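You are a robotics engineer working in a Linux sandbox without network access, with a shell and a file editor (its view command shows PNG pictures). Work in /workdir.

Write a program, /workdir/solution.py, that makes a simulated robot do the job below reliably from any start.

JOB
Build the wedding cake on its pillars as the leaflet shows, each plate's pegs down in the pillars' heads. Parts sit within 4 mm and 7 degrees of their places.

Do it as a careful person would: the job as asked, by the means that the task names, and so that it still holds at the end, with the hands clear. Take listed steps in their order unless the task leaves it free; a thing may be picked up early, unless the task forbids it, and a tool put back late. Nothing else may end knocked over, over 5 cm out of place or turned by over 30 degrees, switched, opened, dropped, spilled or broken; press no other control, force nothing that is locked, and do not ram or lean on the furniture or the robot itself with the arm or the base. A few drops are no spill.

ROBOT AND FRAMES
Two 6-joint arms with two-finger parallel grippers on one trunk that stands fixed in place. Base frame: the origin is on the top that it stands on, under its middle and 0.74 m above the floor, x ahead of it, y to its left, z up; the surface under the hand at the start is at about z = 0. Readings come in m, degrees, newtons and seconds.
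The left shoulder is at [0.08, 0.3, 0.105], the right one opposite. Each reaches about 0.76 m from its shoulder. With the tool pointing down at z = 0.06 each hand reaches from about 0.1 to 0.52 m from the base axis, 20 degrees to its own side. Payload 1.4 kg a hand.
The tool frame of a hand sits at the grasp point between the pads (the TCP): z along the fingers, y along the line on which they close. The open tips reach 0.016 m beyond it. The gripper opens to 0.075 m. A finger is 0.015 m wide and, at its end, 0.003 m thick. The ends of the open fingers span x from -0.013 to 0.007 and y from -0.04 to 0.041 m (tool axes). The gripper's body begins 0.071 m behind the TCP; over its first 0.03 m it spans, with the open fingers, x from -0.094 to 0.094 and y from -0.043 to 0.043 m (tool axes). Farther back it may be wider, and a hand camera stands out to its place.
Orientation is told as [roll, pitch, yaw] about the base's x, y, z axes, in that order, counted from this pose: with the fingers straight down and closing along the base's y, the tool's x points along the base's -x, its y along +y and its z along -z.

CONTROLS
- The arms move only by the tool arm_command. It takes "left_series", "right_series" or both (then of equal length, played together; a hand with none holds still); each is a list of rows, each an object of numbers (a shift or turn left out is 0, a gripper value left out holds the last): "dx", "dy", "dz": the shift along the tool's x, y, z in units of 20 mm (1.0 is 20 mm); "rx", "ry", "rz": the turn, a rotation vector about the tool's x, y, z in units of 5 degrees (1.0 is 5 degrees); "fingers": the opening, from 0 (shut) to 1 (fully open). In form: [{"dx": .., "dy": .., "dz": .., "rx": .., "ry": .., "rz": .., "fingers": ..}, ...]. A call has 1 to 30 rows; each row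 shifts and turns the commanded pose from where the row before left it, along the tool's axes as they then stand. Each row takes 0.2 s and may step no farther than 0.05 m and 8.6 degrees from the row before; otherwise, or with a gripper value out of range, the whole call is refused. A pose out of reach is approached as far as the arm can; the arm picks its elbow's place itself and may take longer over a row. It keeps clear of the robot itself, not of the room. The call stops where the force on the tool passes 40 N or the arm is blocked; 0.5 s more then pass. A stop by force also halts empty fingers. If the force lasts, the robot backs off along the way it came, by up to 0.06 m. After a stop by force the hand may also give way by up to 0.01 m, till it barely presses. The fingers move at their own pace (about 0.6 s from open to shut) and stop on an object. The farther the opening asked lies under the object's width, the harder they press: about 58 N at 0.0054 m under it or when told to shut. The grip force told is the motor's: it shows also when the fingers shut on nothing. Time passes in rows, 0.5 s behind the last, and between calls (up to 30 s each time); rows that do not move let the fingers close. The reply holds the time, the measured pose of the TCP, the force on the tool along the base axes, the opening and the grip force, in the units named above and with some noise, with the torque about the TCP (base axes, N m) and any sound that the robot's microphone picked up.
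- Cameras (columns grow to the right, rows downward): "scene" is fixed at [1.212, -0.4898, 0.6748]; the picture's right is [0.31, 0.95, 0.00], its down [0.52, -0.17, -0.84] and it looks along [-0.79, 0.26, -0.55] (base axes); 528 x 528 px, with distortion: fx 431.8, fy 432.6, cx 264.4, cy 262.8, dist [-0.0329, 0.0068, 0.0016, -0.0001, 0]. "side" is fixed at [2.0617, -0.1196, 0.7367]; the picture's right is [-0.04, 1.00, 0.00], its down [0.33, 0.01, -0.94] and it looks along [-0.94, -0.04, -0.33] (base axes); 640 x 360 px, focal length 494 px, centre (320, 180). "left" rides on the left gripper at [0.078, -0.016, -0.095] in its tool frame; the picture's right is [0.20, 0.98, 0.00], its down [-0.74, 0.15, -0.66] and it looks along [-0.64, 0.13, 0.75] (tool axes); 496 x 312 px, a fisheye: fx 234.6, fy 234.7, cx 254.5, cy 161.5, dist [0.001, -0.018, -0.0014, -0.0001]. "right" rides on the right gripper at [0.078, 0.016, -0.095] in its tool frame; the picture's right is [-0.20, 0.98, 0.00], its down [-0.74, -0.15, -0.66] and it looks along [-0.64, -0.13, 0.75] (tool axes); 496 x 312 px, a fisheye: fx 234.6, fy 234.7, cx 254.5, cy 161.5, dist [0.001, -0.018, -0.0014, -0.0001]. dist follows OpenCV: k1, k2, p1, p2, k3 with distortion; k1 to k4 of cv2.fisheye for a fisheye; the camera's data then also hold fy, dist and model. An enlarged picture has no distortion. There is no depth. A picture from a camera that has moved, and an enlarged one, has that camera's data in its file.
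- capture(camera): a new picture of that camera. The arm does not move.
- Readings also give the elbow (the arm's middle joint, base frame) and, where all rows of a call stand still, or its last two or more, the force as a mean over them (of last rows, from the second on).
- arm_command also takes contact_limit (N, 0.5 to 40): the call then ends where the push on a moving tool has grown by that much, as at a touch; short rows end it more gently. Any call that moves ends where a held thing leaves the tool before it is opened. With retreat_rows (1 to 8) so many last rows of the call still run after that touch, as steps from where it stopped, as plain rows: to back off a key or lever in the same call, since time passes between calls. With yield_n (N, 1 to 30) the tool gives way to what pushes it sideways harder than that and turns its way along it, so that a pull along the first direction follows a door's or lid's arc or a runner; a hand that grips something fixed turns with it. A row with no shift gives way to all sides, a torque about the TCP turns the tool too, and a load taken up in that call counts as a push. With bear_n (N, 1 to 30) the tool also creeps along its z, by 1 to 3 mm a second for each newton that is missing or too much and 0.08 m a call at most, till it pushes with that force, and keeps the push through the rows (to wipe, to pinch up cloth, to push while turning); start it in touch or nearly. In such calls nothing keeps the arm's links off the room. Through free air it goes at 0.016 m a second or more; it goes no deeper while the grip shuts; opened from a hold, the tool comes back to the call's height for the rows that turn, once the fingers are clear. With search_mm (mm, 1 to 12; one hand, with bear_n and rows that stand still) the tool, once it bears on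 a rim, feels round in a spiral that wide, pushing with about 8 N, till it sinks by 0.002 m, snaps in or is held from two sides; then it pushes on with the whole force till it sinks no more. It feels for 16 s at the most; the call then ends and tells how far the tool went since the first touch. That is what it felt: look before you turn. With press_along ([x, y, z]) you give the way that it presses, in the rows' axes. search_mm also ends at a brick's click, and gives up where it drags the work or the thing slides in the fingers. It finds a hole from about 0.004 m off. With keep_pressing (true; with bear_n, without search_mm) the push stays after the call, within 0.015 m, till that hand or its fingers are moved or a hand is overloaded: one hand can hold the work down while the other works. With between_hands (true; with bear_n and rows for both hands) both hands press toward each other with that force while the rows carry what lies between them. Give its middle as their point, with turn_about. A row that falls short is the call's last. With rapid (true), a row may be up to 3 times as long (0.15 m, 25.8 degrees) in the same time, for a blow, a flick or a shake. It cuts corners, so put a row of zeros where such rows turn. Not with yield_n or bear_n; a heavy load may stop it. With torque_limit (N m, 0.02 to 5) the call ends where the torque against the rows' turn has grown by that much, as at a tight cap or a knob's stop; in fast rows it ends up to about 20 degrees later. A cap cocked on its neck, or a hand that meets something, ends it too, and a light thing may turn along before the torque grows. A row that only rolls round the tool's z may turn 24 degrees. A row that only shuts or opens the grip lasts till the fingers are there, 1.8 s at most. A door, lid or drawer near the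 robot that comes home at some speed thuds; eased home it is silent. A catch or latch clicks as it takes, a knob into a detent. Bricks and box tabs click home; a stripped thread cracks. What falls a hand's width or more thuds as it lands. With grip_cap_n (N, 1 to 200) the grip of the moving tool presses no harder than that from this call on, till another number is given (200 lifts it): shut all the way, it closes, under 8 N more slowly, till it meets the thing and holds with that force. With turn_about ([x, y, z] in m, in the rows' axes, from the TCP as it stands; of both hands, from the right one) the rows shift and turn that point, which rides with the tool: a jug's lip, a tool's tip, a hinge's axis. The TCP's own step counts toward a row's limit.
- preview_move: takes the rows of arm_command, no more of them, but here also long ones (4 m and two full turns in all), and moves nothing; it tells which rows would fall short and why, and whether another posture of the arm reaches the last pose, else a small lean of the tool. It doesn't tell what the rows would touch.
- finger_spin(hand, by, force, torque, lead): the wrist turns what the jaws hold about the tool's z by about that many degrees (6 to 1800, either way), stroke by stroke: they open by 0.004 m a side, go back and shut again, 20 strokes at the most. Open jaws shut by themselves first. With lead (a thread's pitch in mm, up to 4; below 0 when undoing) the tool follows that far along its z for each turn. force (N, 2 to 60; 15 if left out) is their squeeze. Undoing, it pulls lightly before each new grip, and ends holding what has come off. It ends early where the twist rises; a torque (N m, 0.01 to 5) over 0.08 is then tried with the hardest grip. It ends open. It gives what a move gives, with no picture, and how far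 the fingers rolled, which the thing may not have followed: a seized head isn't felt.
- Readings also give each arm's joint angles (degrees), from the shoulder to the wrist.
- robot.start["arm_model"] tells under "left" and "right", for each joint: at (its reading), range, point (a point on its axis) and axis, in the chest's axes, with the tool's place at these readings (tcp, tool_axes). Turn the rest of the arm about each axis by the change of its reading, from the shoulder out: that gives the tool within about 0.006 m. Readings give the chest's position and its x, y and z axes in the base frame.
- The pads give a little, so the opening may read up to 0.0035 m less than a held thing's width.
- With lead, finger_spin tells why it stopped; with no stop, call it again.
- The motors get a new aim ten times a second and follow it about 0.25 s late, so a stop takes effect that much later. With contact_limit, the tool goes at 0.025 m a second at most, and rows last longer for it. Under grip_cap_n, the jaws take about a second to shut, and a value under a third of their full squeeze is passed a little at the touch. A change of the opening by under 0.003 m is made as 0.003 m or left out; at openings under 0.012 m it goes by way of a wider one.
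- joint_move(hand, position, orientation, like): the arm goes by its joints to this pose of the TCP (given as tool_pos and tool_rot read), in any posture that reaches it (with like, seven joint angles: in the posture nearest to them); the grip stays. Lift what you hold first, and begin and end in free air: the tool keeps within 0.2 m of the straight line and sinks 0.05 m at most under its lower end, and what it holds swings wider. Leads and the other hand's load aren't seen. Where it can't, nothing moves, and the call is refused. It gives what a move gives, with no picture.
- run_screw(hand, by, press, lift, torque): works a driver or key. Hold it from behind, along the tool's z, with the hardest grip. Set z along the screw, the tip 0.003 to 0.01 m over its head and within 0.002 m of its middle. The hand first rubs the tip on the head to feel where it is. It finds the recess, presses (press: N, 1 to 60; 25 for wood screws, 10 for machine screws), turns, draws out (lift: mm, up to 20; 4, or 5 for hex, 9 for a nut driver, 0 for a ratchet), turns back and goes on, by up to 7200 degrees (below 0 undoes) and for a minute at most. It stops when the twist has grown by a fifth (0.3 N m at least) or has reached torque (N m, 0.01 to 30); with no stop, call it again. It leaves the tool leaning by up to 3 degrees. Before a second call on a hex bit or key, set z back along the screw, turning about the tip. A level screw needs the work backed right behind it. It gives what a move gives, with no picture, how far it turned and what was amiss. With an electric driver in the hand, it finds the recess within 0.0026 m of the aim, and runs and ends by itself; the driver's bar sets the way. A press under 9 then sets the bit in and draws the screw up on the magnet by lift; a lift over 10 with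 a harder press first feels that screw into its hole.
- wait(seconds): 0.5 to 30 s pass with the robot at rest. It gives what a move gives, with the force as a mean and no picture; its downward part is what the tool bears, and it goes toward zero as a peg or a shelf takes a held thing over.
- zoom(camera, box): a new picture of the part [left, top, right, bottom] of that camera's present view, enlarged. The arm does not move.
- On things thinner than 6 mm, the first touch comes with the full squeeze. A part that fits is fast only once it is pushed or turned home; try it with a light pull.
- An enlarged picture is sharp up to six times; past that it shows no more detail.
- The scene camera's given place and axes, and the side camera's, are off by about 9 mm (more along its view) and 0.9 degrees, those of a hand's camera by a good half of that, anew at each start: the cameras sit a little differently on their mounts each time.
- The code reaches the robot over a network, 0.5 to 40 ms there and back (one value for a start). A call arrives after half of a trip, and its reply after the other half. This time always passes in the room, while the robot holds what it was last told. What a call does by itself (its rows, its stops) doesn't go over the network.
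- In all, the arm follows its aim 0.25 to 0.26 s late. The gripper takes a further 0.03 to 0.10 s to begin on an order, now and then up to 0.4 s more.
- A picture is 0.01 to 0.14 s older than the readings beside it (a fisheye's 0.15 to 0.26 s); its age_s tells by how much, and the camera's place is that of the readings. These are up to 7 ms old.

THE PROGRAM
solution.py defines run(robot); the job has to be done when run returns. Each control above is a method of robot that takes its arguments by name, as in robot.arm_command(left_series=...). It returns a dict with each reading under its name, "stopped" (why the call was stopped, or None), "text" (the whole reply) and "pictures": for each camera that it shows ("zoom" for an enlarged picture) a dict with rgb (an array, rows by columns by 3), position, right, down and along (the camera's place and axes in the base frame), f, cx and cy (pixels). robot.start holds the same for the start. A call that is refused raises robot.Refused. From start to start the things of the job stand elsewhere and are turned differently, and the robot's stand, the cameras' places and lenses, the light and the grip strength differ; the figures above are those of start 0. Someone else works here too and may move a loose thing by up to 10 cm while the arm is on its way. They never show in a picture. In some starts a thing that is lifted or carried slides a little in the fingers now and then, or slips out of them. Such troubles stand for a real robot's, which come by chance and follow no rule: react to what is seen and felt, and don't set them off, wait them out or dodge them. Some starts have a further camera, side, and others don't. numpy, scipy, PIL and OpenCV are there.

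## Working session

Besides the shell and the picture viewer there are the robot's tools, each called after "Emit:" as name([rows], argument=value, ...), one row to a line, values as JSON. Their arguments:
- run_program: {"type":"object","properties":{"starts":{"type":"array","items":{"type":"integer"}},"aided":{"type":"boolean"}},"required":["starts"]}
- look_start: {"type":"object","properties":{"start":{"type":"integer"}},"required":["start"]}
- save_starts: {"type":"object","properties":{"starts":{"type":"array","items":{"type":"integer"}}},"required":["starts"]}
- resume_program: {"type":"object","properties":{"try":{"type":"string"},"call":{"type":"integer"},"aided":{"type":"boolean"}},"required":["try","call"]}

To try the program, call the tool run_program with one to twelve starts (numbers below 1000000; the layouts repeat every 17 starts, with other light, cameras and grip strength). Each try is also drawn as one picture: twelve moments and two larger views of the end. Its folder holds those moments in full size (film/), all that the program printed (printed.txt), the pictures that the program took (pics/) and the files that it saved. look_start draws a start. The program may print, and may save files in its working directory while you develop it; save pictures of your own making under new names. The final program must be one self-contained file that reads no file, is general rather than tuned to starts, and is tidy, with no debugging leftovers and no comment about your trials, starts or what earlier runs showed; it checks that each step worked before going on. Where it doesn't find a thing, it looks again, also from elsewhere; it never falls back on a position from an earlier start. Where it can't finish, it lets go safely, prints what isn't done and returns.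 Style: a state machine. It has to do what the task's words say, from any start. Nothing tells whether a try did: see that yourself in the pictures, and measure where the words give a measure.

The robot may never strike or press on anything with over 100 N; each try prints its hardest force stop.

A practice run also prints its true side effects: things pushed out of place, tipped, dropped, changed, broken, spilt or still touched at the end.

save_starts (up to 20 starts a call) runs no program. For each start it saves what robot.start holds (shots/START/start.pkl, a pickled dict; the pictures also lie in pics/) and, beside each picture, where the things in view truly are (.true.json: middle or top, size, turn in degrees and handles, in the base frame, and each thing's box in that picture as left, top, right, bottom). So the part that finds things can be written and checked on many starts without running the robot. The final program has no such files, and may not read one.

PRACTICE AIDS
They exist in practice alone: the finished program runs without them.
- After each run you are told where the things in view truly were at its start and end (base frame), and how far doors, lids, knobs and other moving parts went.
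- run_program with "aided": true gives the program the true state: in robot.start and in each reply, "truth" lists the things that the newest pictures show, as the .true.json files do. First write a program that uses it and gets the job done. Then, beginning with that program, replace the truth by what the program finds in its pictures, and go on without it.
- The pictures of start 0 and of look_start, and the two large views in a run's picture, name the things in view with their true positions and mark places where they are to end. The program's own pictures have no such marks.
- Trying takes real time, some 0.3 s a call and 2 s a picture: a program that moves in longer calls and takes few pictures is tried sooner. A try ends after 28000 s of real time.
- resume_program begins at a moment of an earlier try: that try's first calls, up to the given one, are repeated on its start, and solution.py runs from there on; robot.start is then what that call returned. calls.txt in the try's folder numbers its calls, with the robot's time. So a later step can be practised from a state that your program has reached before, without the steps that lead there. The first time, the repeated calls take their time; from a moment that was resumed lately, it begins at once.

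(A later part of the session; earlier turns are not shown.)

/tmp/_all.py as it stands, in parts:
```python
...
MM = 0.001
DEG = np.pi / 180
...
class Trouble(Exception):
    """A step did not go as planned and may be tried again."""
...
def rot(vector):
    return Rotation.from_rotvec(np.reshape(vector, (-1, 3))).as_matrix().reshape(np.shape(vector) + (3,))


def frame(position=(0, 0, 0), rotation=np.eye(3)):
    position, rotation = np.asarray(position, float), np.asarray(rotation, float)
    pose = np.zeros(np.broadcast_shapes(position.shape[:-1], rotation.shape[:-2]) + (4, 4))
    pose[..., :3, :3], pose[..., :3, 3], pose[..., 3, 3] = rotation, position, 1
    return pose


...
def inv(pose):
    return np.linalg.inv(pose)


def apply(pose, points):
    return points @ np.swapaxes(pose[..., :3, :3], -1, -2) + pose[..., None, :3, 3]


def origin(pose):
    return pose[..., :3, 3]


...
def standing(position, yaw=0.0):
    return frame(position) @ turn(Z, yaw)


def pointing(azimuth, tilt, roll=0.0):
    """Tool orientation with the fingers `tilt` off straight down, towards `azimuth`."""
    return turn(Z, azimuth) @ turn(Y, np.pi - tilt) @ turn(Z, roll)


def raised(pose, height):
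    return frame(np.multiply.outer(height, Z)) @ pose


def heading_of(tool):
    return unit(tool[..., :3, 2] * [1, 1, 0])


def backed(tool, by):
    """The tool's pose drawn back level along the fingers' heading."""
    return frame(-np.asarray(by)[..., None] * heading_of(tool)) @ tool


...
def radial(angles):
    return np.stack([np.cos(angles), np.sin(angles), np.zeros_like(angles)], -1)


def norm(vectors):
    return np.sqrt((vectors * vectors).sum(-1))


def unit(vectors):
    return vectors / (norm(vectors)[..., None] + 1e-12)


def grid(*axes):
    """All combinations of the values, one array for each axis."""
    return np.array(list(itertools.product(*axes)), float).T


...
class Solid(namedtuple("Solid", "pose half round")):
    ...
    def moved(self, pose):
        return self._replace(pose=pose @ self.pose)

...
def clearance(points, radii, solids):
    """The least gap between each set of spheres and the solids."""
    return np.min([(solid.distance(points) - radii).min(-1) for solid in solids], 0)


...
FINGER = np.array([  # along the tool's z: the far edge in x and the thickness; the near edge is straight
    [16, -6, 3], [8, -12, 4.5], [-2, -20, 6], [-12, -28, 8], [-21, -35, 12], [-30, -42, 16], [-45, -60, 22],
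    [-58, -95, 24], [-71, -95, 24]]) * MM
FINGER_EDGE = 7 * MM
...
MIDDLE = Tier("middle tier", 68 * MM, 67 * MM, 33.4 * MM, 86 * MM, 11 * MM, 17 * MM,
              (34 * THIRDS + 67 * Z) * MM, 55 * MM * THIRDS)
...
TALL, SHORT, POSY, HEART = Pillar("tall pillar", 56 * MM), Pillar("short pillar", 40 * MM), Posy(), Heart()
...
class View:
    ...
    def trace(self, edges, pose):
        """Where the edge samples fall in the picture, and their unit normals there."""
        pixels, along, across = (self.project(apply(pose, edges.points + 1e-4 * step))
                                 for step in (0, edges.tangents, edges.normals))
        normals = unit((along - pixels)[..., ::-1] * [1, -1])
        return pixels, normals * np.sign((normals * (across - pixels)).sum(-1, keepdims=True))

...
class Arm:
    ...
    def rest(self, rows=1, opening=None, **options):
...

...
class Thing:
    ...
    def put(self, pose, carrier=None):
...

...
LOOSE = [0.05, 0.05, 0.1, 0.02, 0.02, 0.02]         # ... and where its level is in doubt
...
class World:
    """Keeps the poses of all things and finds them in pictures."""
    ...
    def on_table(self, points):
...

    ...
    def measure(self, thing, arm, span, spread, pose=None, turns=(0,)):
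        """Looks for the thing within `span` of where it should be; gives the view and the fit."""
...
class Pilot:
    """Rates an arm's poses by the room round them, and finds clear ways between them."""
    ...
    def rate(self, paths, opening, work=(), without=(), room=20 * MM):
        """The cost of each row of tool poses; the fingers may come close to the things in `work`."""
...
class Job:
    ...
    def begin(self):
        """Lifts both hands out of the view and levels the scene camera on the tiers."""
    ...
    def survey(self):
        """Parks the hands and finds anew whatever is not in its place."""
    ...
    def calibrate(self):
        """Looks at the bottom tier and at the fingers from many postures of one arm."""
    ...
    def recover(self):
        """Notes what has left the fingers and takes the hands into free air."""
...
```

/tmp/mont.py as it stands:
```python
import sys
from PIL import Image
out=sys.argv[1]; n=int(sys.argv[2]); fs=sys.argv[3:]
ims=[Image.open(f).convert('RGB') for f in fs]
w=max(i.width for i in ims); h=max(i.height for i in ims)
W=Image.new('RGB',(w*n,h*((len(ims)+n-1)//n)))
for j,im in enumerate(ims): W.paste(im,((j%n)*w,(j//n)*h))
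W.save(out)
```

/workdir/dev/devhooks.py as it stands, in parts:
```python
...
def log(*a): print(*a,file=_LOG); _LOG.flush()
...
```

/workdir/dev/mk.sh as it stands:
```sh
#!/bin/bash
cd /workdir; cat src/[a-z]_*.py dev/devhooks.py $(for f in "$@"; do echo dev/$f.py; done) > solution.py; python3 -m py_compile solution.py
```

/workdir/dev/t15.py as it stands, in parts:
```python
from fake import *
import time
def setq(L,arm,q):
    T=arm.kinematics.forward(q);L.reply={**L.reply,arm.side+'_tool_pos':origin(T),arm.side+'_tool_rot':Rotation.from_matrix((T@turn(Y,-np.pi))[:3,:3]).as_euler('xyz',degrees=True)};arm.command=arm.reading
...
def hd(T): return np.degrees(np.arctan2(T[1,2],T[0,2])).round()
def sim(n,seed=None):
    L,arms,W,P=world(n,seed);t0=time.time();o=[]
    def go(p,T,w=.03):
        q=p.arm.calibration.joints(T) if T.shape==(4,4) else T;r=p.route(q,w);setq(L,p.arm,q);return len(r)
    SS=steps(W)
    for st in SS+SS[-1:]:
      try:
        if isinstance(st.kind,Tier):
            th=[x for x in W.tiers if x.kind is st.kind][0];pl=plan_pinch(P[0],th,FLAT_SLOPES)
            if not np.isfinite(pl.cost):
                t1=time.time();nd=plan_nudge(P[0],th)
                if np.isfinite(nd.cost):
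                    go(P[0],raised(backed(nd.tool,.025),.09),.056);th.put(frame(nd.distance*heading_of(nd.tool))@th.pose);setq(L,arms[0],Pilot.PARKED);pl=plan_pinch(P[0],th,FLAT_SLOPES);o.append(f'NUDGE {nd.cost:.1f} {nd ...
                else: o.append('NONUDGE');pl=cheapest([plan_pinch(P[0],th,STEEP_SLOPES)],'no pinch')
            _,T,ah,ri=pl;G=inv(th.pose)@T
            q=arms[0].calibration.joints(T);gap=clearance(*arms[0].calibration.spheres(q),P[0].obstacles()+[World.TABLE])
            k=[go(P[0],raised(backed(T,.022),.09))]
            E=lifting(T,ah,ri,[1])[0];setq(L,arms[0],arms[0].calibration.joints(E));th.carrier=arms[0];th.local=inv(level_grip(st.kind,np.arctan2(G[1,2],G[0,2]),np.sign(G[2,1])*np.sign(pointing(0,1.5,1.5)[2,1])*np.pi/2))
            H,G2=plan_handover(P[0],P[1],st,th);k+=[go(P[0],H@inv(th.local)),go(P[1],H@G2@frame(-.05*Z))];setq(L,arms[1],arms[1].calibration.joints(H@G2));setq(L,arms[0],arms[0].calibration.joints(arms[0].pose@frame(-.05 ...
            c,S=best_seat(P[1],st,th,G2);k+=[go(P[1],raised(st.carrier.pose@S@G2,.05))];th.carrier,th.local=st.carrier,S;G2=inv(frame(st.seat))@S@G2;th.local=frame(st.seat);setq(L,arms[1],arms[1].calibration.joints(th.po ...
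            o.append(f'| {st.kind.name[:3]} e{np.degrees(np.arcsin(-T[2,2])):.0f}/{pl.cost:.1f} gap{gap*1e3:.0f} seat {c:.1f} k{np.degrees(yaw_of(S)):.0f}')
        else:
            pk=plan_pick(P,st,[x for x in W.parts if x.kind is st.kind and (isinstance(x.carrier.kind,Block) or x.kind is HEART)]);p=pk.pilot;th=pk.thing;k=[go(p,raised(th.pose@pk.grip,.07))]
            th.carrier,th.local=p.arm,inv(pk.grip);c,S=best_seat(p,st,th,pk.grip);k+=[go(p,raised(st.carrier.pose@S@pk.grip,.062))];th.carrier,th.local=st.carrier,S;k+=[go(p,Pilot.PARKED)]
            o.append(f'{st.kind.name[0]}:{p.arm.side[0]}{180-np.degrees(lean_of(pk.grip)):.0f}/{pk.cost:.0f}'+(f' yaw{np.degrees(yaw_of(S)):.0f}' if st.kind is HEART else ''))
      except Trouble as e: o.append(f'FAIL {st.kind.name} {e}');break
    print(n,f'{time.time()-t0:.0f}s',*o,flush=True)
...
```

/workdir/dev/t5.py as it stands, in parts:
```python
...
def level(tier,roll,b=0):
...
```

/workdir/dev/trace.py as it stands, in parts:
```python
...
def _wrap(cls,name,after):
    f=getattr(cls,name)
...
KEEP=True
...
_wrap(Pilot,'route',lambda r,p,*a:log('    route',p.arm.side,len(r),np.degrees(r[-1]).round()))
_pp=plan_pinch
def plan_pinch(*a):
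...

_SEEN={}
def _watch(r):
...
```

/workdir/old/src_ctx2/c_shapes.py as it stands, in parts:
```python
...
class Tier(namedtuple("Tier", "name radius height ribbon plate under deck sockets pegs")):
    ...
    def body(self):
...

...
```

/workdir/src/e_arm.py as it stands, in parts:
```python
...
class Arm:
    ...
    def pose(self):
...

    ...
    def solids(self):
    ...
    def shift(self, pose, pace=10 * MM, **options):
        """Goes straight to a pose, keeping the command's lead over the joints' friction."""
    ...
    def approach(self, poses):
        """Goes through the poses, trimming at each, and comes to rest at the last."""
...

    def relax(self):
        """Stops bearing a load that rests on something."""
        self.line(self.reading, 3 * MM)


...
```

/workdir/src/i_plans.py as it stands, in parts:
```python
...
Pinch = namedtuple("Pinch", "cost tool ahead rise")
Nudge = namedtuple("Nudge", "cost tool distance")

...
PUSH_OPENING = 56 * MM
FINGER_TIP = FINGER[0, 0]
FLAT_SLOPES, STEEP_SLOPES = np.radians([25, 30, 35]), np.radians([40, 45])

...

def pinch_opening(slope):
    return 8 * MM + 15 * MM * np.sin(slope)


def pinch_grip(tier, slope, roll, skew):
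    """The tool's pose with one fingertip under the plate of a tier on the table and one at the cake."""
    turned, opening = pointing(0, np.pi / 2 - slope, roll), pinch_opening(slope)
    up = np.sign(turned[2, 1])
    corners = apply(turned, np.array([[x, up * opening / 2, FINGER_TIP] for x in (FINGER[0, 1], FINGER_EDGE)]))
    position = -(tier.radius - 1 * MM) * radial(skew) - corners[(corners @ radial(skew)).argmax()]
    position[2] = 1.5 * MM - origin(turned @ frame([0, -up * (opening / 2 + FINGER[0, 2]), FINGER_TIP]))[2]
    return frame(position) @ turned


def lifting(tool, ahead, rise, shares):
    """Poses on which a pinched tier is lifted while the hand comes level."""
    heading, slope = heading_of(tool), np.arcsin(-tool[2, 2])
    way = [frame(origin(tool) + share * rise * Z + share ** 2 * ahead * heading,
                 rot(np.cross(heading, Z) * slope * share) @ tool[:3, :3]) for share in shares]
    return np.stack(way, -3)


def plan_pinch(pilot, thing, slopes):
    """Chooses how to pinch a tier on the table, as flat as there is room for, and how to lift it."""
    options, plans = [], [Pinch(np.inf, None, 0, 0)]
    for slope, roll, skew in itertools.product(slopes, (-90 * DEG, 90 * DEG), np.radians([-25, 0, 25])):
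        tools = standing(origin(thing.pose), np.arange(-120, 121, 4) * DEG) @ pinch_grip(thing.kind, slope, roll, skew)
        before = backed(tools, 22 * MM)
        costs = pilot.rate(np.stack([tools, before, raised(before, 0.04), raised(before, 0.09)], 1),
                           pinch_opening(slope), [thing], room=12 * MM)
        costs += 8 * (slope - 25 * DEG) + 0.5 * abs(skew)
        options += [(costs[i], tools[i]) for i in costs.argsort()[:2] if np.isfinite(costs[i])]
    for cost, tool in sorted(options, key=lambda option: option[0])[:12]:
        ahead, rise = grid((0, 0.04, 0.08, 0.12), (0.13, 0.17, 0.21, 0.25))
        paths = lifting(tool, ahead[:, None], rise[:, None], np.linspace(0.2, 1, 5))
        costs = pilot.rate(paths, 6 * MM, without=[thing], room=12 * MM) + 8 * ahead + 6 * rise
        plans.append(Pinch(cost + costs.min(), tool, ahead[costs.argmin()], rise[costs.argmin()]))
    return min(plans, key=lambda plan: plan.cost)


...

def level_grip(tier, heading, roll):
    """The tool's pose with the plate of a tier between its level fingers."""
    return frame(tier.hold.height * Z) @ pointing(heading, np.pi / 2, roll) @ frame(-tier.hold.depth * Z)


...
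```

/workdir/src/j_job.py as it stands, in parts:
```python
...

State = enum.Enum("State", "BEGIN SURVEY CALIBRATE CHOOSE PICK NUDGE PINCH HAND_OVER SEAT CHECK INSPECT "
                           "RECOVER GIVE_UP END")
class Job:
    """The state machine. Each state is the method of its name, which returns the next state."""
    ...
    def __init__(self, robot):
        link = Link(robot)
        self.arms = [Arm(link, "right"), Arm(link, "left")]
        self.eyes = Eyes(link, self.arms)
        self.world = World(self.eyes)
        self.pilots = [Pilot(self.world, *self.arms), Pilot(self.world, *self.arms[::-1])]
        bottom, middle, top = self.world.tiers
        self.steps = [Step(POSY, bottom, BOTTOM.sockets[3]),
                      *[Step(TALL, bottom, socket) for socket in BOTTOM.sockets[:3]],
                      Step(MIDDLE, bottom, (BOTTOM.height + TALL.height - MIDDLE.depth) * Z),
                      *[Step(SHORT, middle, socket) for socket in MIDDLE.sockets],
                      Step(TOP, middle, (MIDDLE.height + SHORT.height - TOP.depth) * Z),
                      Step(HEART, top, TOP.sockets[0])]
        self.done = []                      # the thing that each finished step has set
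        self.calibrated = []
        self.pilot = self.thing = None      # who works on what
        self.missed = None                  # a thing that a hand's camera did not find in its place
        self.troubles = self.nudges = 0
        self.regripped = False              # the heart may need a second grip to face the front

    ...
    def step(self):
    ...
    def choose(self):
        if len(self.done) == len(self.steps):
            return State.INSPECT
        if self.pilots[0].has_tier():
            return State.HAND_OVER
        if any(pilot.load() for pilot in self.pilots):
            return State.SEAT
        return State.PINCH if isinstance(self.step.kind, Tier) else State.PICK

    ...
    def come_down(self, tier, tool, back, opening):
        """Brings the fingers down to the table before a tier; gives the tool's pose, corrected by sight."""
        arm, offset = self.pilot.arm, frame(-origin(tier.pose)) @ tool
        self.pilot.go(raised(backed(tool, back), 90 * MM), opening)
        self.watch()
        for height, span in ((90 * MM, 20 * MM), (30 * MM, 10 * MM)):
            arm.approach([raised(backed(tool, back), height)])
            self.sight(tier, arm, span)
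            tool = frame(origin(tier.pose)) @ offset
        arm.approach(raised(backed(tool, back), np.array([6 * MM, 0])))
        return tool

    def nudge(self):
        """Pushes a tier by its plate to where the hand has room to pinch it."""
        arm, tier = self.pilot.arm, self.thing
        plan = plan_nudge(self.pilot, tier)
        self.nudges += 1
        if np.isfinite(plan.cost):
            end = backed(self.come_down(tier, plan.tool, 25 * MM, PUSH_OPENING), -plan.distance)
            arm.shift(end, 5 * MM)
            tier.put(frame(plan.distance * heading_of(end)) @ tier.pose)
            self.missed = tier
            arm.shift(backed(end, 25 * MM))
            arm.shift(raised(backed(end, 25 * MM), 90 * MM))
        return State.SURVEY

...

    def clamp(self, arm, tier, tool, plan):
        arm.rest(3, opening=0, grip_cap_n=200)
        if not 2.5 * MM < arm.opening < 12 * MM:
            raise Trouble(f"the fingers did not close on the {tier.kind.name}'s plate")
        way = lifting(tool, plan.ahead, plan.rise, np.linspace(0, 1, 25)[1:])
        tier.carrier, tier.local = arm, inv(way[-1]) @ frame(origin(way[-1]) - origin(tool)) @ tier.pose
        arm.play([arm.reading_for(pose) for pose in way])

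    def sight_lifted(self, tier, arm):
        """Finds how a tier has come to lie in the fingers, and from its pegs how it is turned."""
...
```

```bash
cd /workdir/runs/015_start3 && python3 /tmp/mont.py /tmp/m.png 3 062_hard_0.jpg 063_hard_2.jpg 064_pinch_middle_tier_right.jpg 069_cap3_0.jpg 070_cap3_1.jpg 079_open0.5_1.jpg; sed -n 336,356p log.txt | sed -e 's/  */ /g' | cut -c1-200
```

```text
 061_pinch_middle_tier_right s=0.96 n=200 [ 589. -276.7 1. ] yaw 132.3 lean 0.31 d [-0.1 -0. 0.2] [ 0.05 0.07 -0.03] TRUE [-15. 0. 0.] yaw 132.0 tilt 0 
 play3 right t 398.6 p [ 502.8 -337.1 25.8] read-cmd [ 0.7 -0.5 0.7] [ 0.25 -0.15 -0.02] F [0.3, -0.2, 2.4] T [0.05, 0.06, -0.03] w 0.0139 0.1 
 play1 right t 399.4 p [ 502.8 -337.1 25.8] read-cmd [ 1.5 -0.2 0.8] [ 0.31 -0.2 -0.16] F [1.1, -0.5, 1.8] T [0.03, 0.05, 0.0] w 0.0139 0.1 
 play1 right t 400.1 p [ 501.1 -338. 19.2] read-cmd [ 0.7 -0.8 0.1] [ 0.41 -0.15 0.03] F [-1.7, 0.4, 3.4] T [0.02, 0.1, -0.06] w 0.0139 0.0 
 play1 right t 400.9 p [ 502.2 -336.5 19.8] read-cmd [1.1 0.2 0.2] [ 0.42 -0.25 0.37] F [-1.2, 0.3, 0.0] T [0.0, 0.02, 0.01] w 0.0139 0.0 
 play1 right t 401.6 p [ 501.1 -337.9 19.6] read-cmd [ 0.3 -0.4 0. ] [ 0.19 -0.17 0.15] F [-1.6, 0.2, 1.0] T [-0.01, -0.02, -0.02] w 0.0139 0.2 
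 play1 right t 402.3 p [ 501.7 -337.4 19.7] read-cmd [ 0.2 -0.4 0. ] [-0.02 -0.25 0.18] F [-1.1, 0.7, -0.2] T [-0.01, -0.01, 0.01] w 0.0139 0.1 
 ## truth moved middle cake tier (array([ 0.604, -0.277, 0.034]), 132.0) -> [ 0.611 -0.274 0.034] 135.0 tilt 0 t 403.3
 play2 right t 403.3 p [ 515.8 -334.9 21.1] read-cmd [ 0.7 -1.6 1.4] [-0.02 -0.62 0.08] F [-2.9, 0.0, 1.9] T [-0.03, -0.06, -0.02] w 0.0139 0.1 
 play1 right t 404.0 p [ 516.4 -332.7 21.5] read-cmd [ 1.7 -0.6 2.9] [-0.08 -0.69 0.11] F [-0.1, -1.4, -1.6] T [0.0, -0.05, 0.03] w 0.0139 0.7 
 play1 right t 404.8 p [ 523.1 -331.7 20.8] read-cmd [ 1.8 -0.9 4. ] [-0.21 -0.97 0.22] F [-4.0, -0.8, 1.4] T [0.02, 0.0, 0.04] w 0.0139 0.6 
 play1 right t 405.5 p [ 524.1 -332.6 20.7] read-cmd [ 2.9 -2.1 4.8] [-0.25 -1.36 0.2 ] F [-3.7, 0.1, 4.2] T [-0.05, 0.0, -0.03] w 0.0139 0.2 
 play1 right t 406.2 p [ 524.3 -331.1 20.9] read-cmd [ 4. -1.6 5.8] [-0.24 -1.57 0.3 ] F [-1.5, -0.7, 1.0] T [-0.02, -0.03, 0.09] w 0.0139 0.5 
 play1 right t 407.0 p [ 523.5 -331.1 20.8] read-cmd [ 4.4 -1.4 6.7] [-0.28 -2.04 0.38] F [2.6, -0.6, 2.5] T [-0.05, 0.09, 0.0] w 0.0139 0.7 
 shot hard_0 [([0.611, -0.273, 0.034], 0)] w 0.0139
 ## truth moved middle cake tier (array([ 0.611, -0.273, 0.034]), 135.0) -> [ 0.616 -0.276 0.039] 134.0 tilt 8 t 408.4
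 play3 0 right t 408.4 p [ 525.9 -330.4 25.9] read-cmd [ 6.7 -0.7 11.9] [-0.52 -3.04 0.41] F [0.5, -1.7, 1.1] T [0.1, -0.28, 0.02] w 0.0077 51.1 
 shot hard_2 [([0.616, -0.276, 0.039], 8)] w 0.0077
 play24 right t 413.9 p [ 521.4 -332.3 126.7] read-cmd [ -1.1 -0.9 -23.1] [ 0.67 5.05 -0.07] F [-0.3, -0.5, -0.6] T [-0.2, 0.4, -0.02] w 0.0048 51.4 
 play1 right t 414.6 p [ 521.4 -332.3 126.9] read-cmd [ -1.1 -0.9 -22.9] [ 0.58 5.02 -0.07] F [1.5, 0.8, -4.0] T [-0.22, 0.26, -0.05] w 0.0048 50.9 
 064_pinch_middle_tier_right s=0.88 n=253 [ 593.1 -273.7 94.6] yaw 133.2 lean 11.74 d [ 7.5 3.9 -8.4] [-3.45 6.22 1.6 ] TRUE [-15. 1. 3.] yaw 133.0 tilt 12 inhand [-35.8 26.6 87.4]
```

View /tmp/m.png

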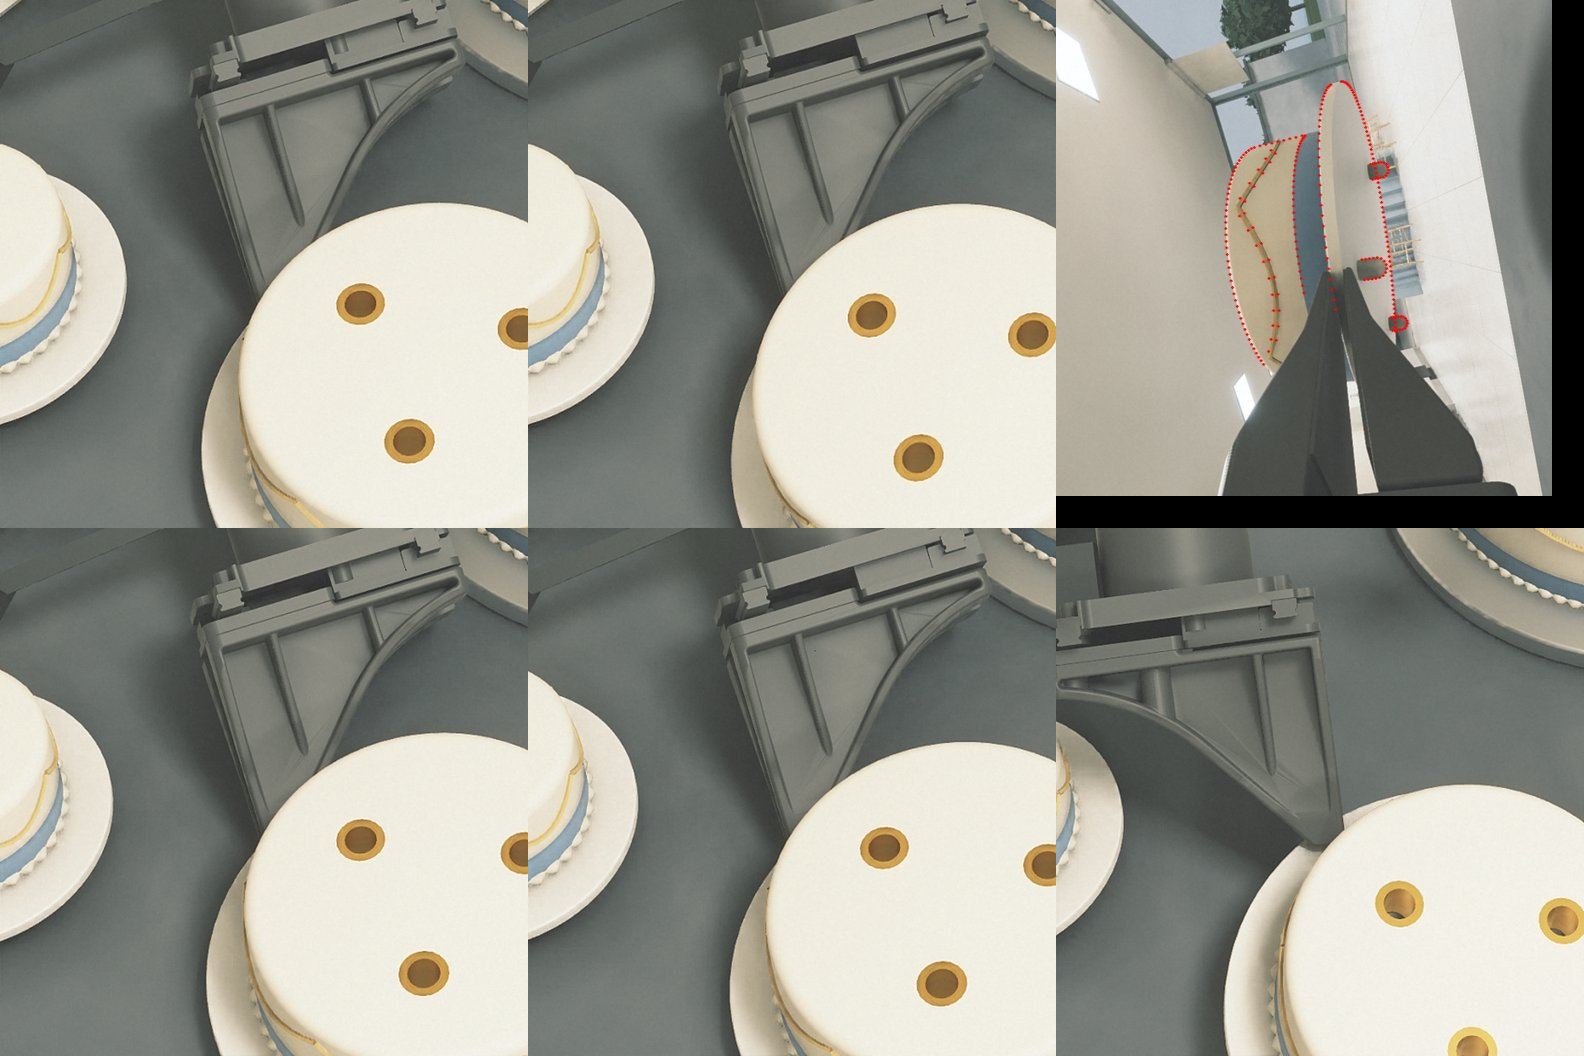

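```bash
cd /workdir && python3 - <<'EOF'
def sub(f,a,b,c=1):
    s=open(f).read(); assert s.count(a)>=1,(f,a); open(f,'w').write(s.replace(a,b) if c==0 else s.replace(a,b,c))
a=open('src/i_plans.py').read()
i=a.index('def pinch_opening');j=a.index('def lifting')
a=a[:i]+'''def pinch_opening(slope):
    """With the lower fingertip on the table, the upper one just clears the plate."""
    return (MIDDLE.deck + 1.5 * MM) / np.cos(slope) - FINGER[0, 2]


def pinch_grip(tier, slope, side, skew):
    """The tool's pose with one fingertip on the table under a tier's plate and the other at the cake.
    The fingers point past the tier's middle by `skew`, with their straight edges towards it."""
    turned, opening = pointing(0, np.pi / 2 - slope, side * np.pi / 2), pinch_opening(slope)
    up = np.sign(turned[2, 1])
    upper, lower = apply(turned, np.array([[FINGER_EDGE * (skew > 0), up * opening / 2, FINGER_TIP],
                                           [0, -up * (opening / 2 + FINGER[0, 2]), FINGER_TIP]]))
    return frame((-tier.radius * radial(side * skew) - upper) * [1, 1, 0] - lower * Z) @ turned


'''+a[j:]
i=a.index('def plan_pinch');j=a.index('def level_grip')
a=a[:i]+'''def plan_pinch(pilot, thing, slope):
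    """Chooses from where to pinch a tier on the table, and how to lift it."""
    options, plans = [], [Pinch(np.inf, None, 0, 0)]
    for side, skew in itertools.product((-1, 1), SKEWS):
        tools = standing(origin(thing.pose), np.arange(-120, 121, 4) * DEG) @ pinch_grip(thing.kind, slope, side, skew)
        before = backed(tools, 22 * MM)
        costs = pilot.rate(np.stack([tools, before, raised(before, 0.04), raised(before, 0.09)], 1),
                           pinch_opening(slope), [thing], room=12 * MM)
        options += [(costs[i], tools[i]) for i in costs.argsort()[:3] if np.isfinite(costs[i])]
    for cost, tool in sorted(options, key=lambda option: option[0])[:6]:
        ahead, rise = grid((0, 0.04, 0.08, 0.12), (0.13, 0.17, 0.21, 0.25))
        paths = lifting(tool, ahead[:, None], rise[:, None], np.linspace(0.2, 1, 5))
        costs = pilot.rate(paths, 6 * MM, without=[thing], room=12 * MM) + 8 * ahead + 6 * rise
        plans.append(Pinch(cost + costs.min(), tool, ahead[costs.argmin()], rise[costs.argmin()]))
    return min(plans, key=lambda plan: plan.cost)


def plan_nudge(pilot, wanted, slope):
    """Chooses a push with both fingertips on some tier's plate that makes room to pinch the wanted tier."""
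    world, plans = pilot.world, [Nudge(np.inf, None, None, 0)]
    loose = [tier for tier in world.tiers[1:] if tier.carrier is None]
    for distance, thing, heading in itertools.product((0.04, 0.07, 0.1, 0.13, 0.16), loose, np.radians(range(-120, 121, 15))):
        start, rims = thing.pose, thing.kind.body[1].rims()
        others = [World.MAST, pilot.arm.kinematics.turret] + world.solids([thing])
        way = frame(np.linspace(0, 1, 5)[:, None] * distance * radial(heading)) @ start
        room = clearance(apply(way, rims), 0, others)
        if (min(plan.cost for plan in plans) < 5 + 30 * distance or room.min() < min(room[0] - 2 * MM, 15 * MM)
                or not world.on_table(apply(way[-1], 0.75 * rims))):
            continue
        tips = frame([-np.sqrt(thing.kind.plate ** 2 - (PUSH_OPENING / 2) ** 2), 0, 6 * MM])
        tools = standing(origin(start), heading) @ tips @ pointing(0, np.radians([20, 35, 50])) @ frame(-FINGER_TIP * Z)
        before = backed(tools, 25 * MM)
        costs = pilot.rate(np.stack([raised(before, 0.09), before, tools, backed(tools, -distance)], 1), PUSH_OPENING,
                           without=[thing], room=12 * MM)
        if np.isfinite(costs.min()):
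            thing.put(way[-1])
            cost = costs.min() + plan_pinch(pilot, wanted, slope).cost + 10 * distance
            thing.put(start)
            plans.append(Nudge(cost, thing, tools[costs.argmin()], distance))
    return min(plans, key=lambda plan: plan.cost)


'''+a[j:]
a=a.replace('"cost tool distance"','"cost thing tool distance"').replace('FLAT_SLOPES, STEEP_SLOPES = np.radians([25, 30, 35]), np.radians([40, 45])','SKEWS = np.radians([0, 15, 30])')
open('src/i_plans.py','w').write(a)
sub('src/e_arm.py','''    def relax(self):''','''    def slide(self, pose):
        """Sets the fingertip lightly on the table just below it and slides it along to the pose."""
        self.shift(raised(self.pose, -6 * MM), 3 * MM)
        for _ in range(4):
            miss = (origin(pose) - origin(self.pose)) * [1, 1, 0]
            if norm(miss) > 1 * MM:
                self.shift(frame(miss) @ self.pose, 4 * MM)

    def relax(self):''')
a=open('src/j_job.py').read()
i=a.index('    def nudge(self)');j=a.index('    def clamp(')
a=a[:i]+'''    def clear_way(self):
        """Finds the flattest pinch on the next tier, after pushing a tier aside where that helps."""
        self.pilot, self.thing = self.pilots[0], next(t for t in self.world.tiers if t.kind is self.step.kind)
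        for slope in np.radians([25, 30, 35, 40]):
            self.plan = plan_pinch(self.pilot, self.thing, slope)
            if np.isfinite(self.plan.cost):
                return State.PINCH
            if self.nudges < 4:
                self.plan = plan_nudge(self.pilot, self.thing, slope)
                if np.isfinite(self.plan.cost):
                    return State.NUDGE
        raise Trouble(f"the {self.thing.kind.name}'s plate cannot be reached")

    def nudge(self):
        """Pushes a tier along the table by its plate."""
        arm, (_, tier, tool, distance) = self.pilot.arm, self.plan
        self.nudges += 1
        end = backed(self.come_down(tier, tool, 25 * MM, PUSH_OPENING), -distance)
        self.missed = tier
        arm.approach([backed(end, distance / 2), end])
        tier.put(frame(distance * heading_of(end)) @ tier.pose)
        arm.shift(backed(end, 25 * MM))
        arm.shift(raised(backed(end, 25 * MM), 90 * MM))
        return State.SURVEY

    def pinch(self):
        """Pinches a tier's plate on the table and lifts it level."""
        arm, tier, plan = self.pilot.arm, self.thing, self.plan
        tool = self.come_down(tier, plan.tool, 22 * MM, pinch_opening(np.arcsin(-plan.tool[2, 2])))
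        arm.slide(backed(tool, -3 * MM))
        self.clamp(arm, tier, tool, plan)
        self.sight_lifted(tier, arm)
        return State.HAND_OVER

'''+a[j:]
a=a.replace('np.array([6 * MM, 0])))','np.array([8, 2]) * MM))').replace('PICK NUDGE','PICK CLEAR_WAY NUDGE').replace('return State.PINCH if isinstance','return State.CLEAR_WAY if isinstance').replace('self.pilot = self.thing = None      # who works on what','self.pilot = self.thing = self.plan = None      # who works on what, and how')
open('src/j_job.py','w').write(a)
a=open('dev/trace.py').read()
i=a.index('_pp=plan_pinch');j=a.index('_SEEN={}')
a=a[:i]+'''_wrap(Job,'clear_way',lambda r,J:log('    PLAN',r.name,round(J.plan.cost,1),'slope',np.degrees(np.arcsin(-J.plan.tool[2,2])).round(),'head',np.degrees(np.arctan2(J.plan.tool[1,2],J.plan.tool[0,2])).round(),'up',J.plan.tool[2,1].round(1),J.plan[-2:] if r is State.PINCH else (J.plan.thing.kind.name,J.plan.distance)))
'''+a[j:]
open('dev/trace.py','w').write(a)
a=open('dev/t15.py').read()
i=a.index('pl=plan_pinch(P[0],th,FLAT_SLOPES)');j=a.index('            _,T,ah,ri=pl')
a=a[:i]+'''J=Job.__new__(Job);J.pilots=P;J.world=W;J.steps=[st];J.done=[];J.nudges=0
            while J.clear_way() is State.NUDGE:
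                nd=J.plan;J.nudges+=1;go(P[0],raised(backed(nd.tool,.025),.09),.056);nd.thing.put(frame(nd.distance*heading_of(nd.tool))@nd.thing.pose);setq(L,arms[0],Pilot.PARKED);o.append(f'NUDGE {nd.thing.kind.name[:3]} {nd.cost:.1f} {nd.distance} h{hd(nd.tool)}')
            pl=J.plan
'''+a[j:]
a=a.replace("        else:\n            pk=","        elif QUICK: th=[x for x in W.parts if x.kind is st.kind and (isinstance(x.carrier.kind,Block) or x.kind is HEART)][0];th.carrier,th.local=st.carrier,frame(st.seat)\n        else:\n            pk=").replace("import time","import time\nQUICK=os.environ.get('Q')")
open('dev/t15.py','w').write(a)
EOF
cd dev && export Q=1 && (timeout 550 python3 t15.py 0 1 2 3 4 5 6 7 8 > /tmp/a.txt 2>&1 & timeout 550 python3 t15.py 9 10 11 12 13 14 15 16 > /tmp/b.txt 2>&1; wait; cat /tmp/a.txt /tmp/b.txt)
```

```text
0 28s NUDGE top 8.0 0.13 h-30.0 | mid e25/5.0 gap8 seat 2.2 k0 | top e25/5.1 gap8 seat 2.5 k120
1 23s NUDGE top 8.0 0.13 h-30.0 | mid e25/5.1 gap8 seat 2.4 k0 | top e25/5.5 gap8 seat 2.5 k120
2 22s NUDGE top 7.6 0.1 h-15.0 | mid e25/5.1 gap8 seat 2.1 k0 | top e25/5.1 gap8 seat 2.5 k120
3 26s NUDGE top 8.8 0.13 h-30.0 | mid e25/5.6 gap8 seat 2.1 k0 | top e25/5.4 gap8 seat 2.5 k120
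4 20s NUDGE top 8.3 0.1 h-45.0 | mid e25/5.2 gap8 seat 2.1 k0 | top e25/5.5 gap8 seat 3.1 k120
5 29s | mid e30/7.3 gap4 seat 2.1 k0 NUDGE top 7.6 0.07 h-15.0 | top e25/5.3 gap8 seat 2.5 k120
6 25s | mid e30/7.3 gap3 seat 2.4 k0 NUDGE top 8.0 0.07 h-30.0 | top e25/5.7 gap8 seat 2.5 k120
7 34s | mid e30/7.4 gap3 seat 2.0 k0 NUDGE top 7.3 0.07 h-15.0 | top e25/5.1 gap8 seat 2.2 k0
8 33s NUDGE top 8.3 0.07 h-15.0 | mid e25/6.1 gap8 seat 2.7 k120 | top e25/5.1 gap8 seat 2.5 k120
9 25s NUDGE top 7.8 0.1 h-45.0 | mid e25/5.1 gap8 seat 2.7 k0 | top e25/5.5 gap8 seat 3.0 k120
10 28s NUDGE top 7.7 0.1 h-30.0 | mid e25/5.1 gap8 seat 3.3 k0 | top e25/5.1 gap8 seat 2.5 k120
11 21s NUDGE top 8.1 0.04 h-30.0 | mid e25/6.1 gap7 seat 2.2 k0 | top e25/5.1 gap8 seat 2.5 k120
12 27s | mid e25/5.0 gap8 seat 2.1 k0 NUDGE top 7.7 0.07 h-15.0 | top e25/5.4 gap8 seat 2.5 k120
13 32s NUDGE top 8.3 0.13 h-30.0 | mid e25/5.4 gap7 seat 2.4 k0 | top e25/5.1 gap8 seat 2.5 k120
14 36s NUDGE top 7.8 0.1 h-45.0 | mid e25/5.1 gap8 seat 2.1 k0 | top e25/5.6 gap8 seat 3.0 k120
15 25s NUDGE top 10.0 0.13 h-30.0 | mid e25/7.1 gap8 seat 2.1 k0 | top e25/5.1 gap8 seat 2.5 k120
16 23s NUDGE top 8.1 0.13 h-45.0 | mid e25/5.1 gap8 seat 2.9 k120 | top e25/5.4 gap8 seat 4.1 k120
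```

```bash
cd /workdir && cat > dev/e10.py <<'EOF'

VERBOSE=True;KEEP=False
def _geo(J,arm,tier,pose,tag,span=6*MM):
    arm.rest();v,F=J.world.measure(tier,arm,span,LOOSE,pose);loc=inv(F.pose)@arm.pose;up=np.sign(arm.pose[2,1]);o=arm.opening
    if o<.008: o=.006
    U=apply(loc,np.array([[x,up*o/2,.016] for x in (-.006,0,.007)]));Lw=apply(loc,np.array([[x,-up*o/2,.016] for x in (-.006,0,.007)]))
    r=f'{tag} s{F.support:.2f} d_up {(tier.kind.plate-norm(U[:,:2]).min())*1e3:.1f} z_up {U[1,2]*1e3:.1f} d_lo {(tier.kind.plate-norm(Lw[:,:2]).min())*1e3:.1f} z_lo {Lw[1,2]*1e3:.1f} rel {np.degrees(np.arcsin(-loc[2,2])):.1f} w {arm.opening*1e3:.1f} F {arm.link.reply["right_finger_force"]}'
    log('GEO',r);return F.pose
def run(robot):
    global SKEWS
    J=Job(robot);J.begin();J.survey();J.calibrate();J.calibrated.append(0);J.survey();arm=J.arms[0];J.done=[0]*4
    while J.clear_way() is State.NUDGE: J.nudge();J.survey()
    for ti,v,sk in [(1,'hard',0),(1,'hard',25),(1,'cap10',25),(1,'hard',45),(1,'cap10',0),(1,'cap25',45),(2,'hard',0),(2,'hard',30),(2,'cap10',30)]:
        tier=J.thing=J.world.tiers[ti];SKEWS=np.radians([sk]);J.pilot=J.pilots[0]
        for sl in (25,30,35,40):
            plan=plan_pinch(J.pilot,tier,sl*DEG)
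            if np.isfinite(plan.cost): break
        else: log('GEO none');continue
        log('GEO ----',tier.kind.name,v,'skew',sk,'slope',sl)
        try:
            arm.rest(3,opening=.04);tool=J.come_down(tier,plan.tool,22*MM,pinch_opening(sl*DEG));arm.slide(backed(tool,-3*MM));h=heading_of(tool)
            P0=_geo(J,arm,tier,tier.pose,'  open ');T0=arm.pose
            if v=='hard': arm.rest(3,opening=0,grip_cap_n=200)
            else: arm.rest(6,opening=0,grip_cap_n=float(v[3:]))
            full=2*tier.kind.plate*np.sin(sl*DEG)-.011
            arm.shift(frame(full*.8*Z+.24*full*h)@tool,4*MM);arm.rest(3,opening=0,grip_cap_n=200)
            end=frame((full+.012)*Z+.3*full*h)@tool;arm.approach([end])
            E=origin(P0)-tier.kind.plate*unit((origin(P0)-origin(T0))*[1,1,0])+.014*Z
            guess=frame(origin(arm.pose)+3*MM*arm.pose[:3,2])@frame(rotation=rot(np.cross(Z,h)*(sl+1)*DEG))@frame(-E)@P0
            P=_geo(J,arm,tier,guess,'  held ',15*MM);arm.rest(15);P=_geo(J,arm,tier,P,'  later',2*MM)
            pts=np.concatenate([s.moved(P).rims() for s in tier.kind.body+tier.kind.feet])
            arm.shift(frame(-pts[:,2].min()*Z-.012*h)@arm.pose,4*MM);arm.relax()
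            arm.rest(3,opening=pinch_opening(sl*DEG));t=backed(tool,.012);arm.approach([raised(t,.003)]);arm.shift(raised(backed(t,.025),.004));arm.shift(raised(backed(t,.025),.09))
        except Trouble as e:
            log('GEO TROUBLE',e)
            J.recover()
        J.missed=tier;J.survey()
        if origin(tier.pose)[:2].sum()>.39: log('GEO near edge');break
EOF
dev/mk.sh trace e10
```

```text
(no output)
```

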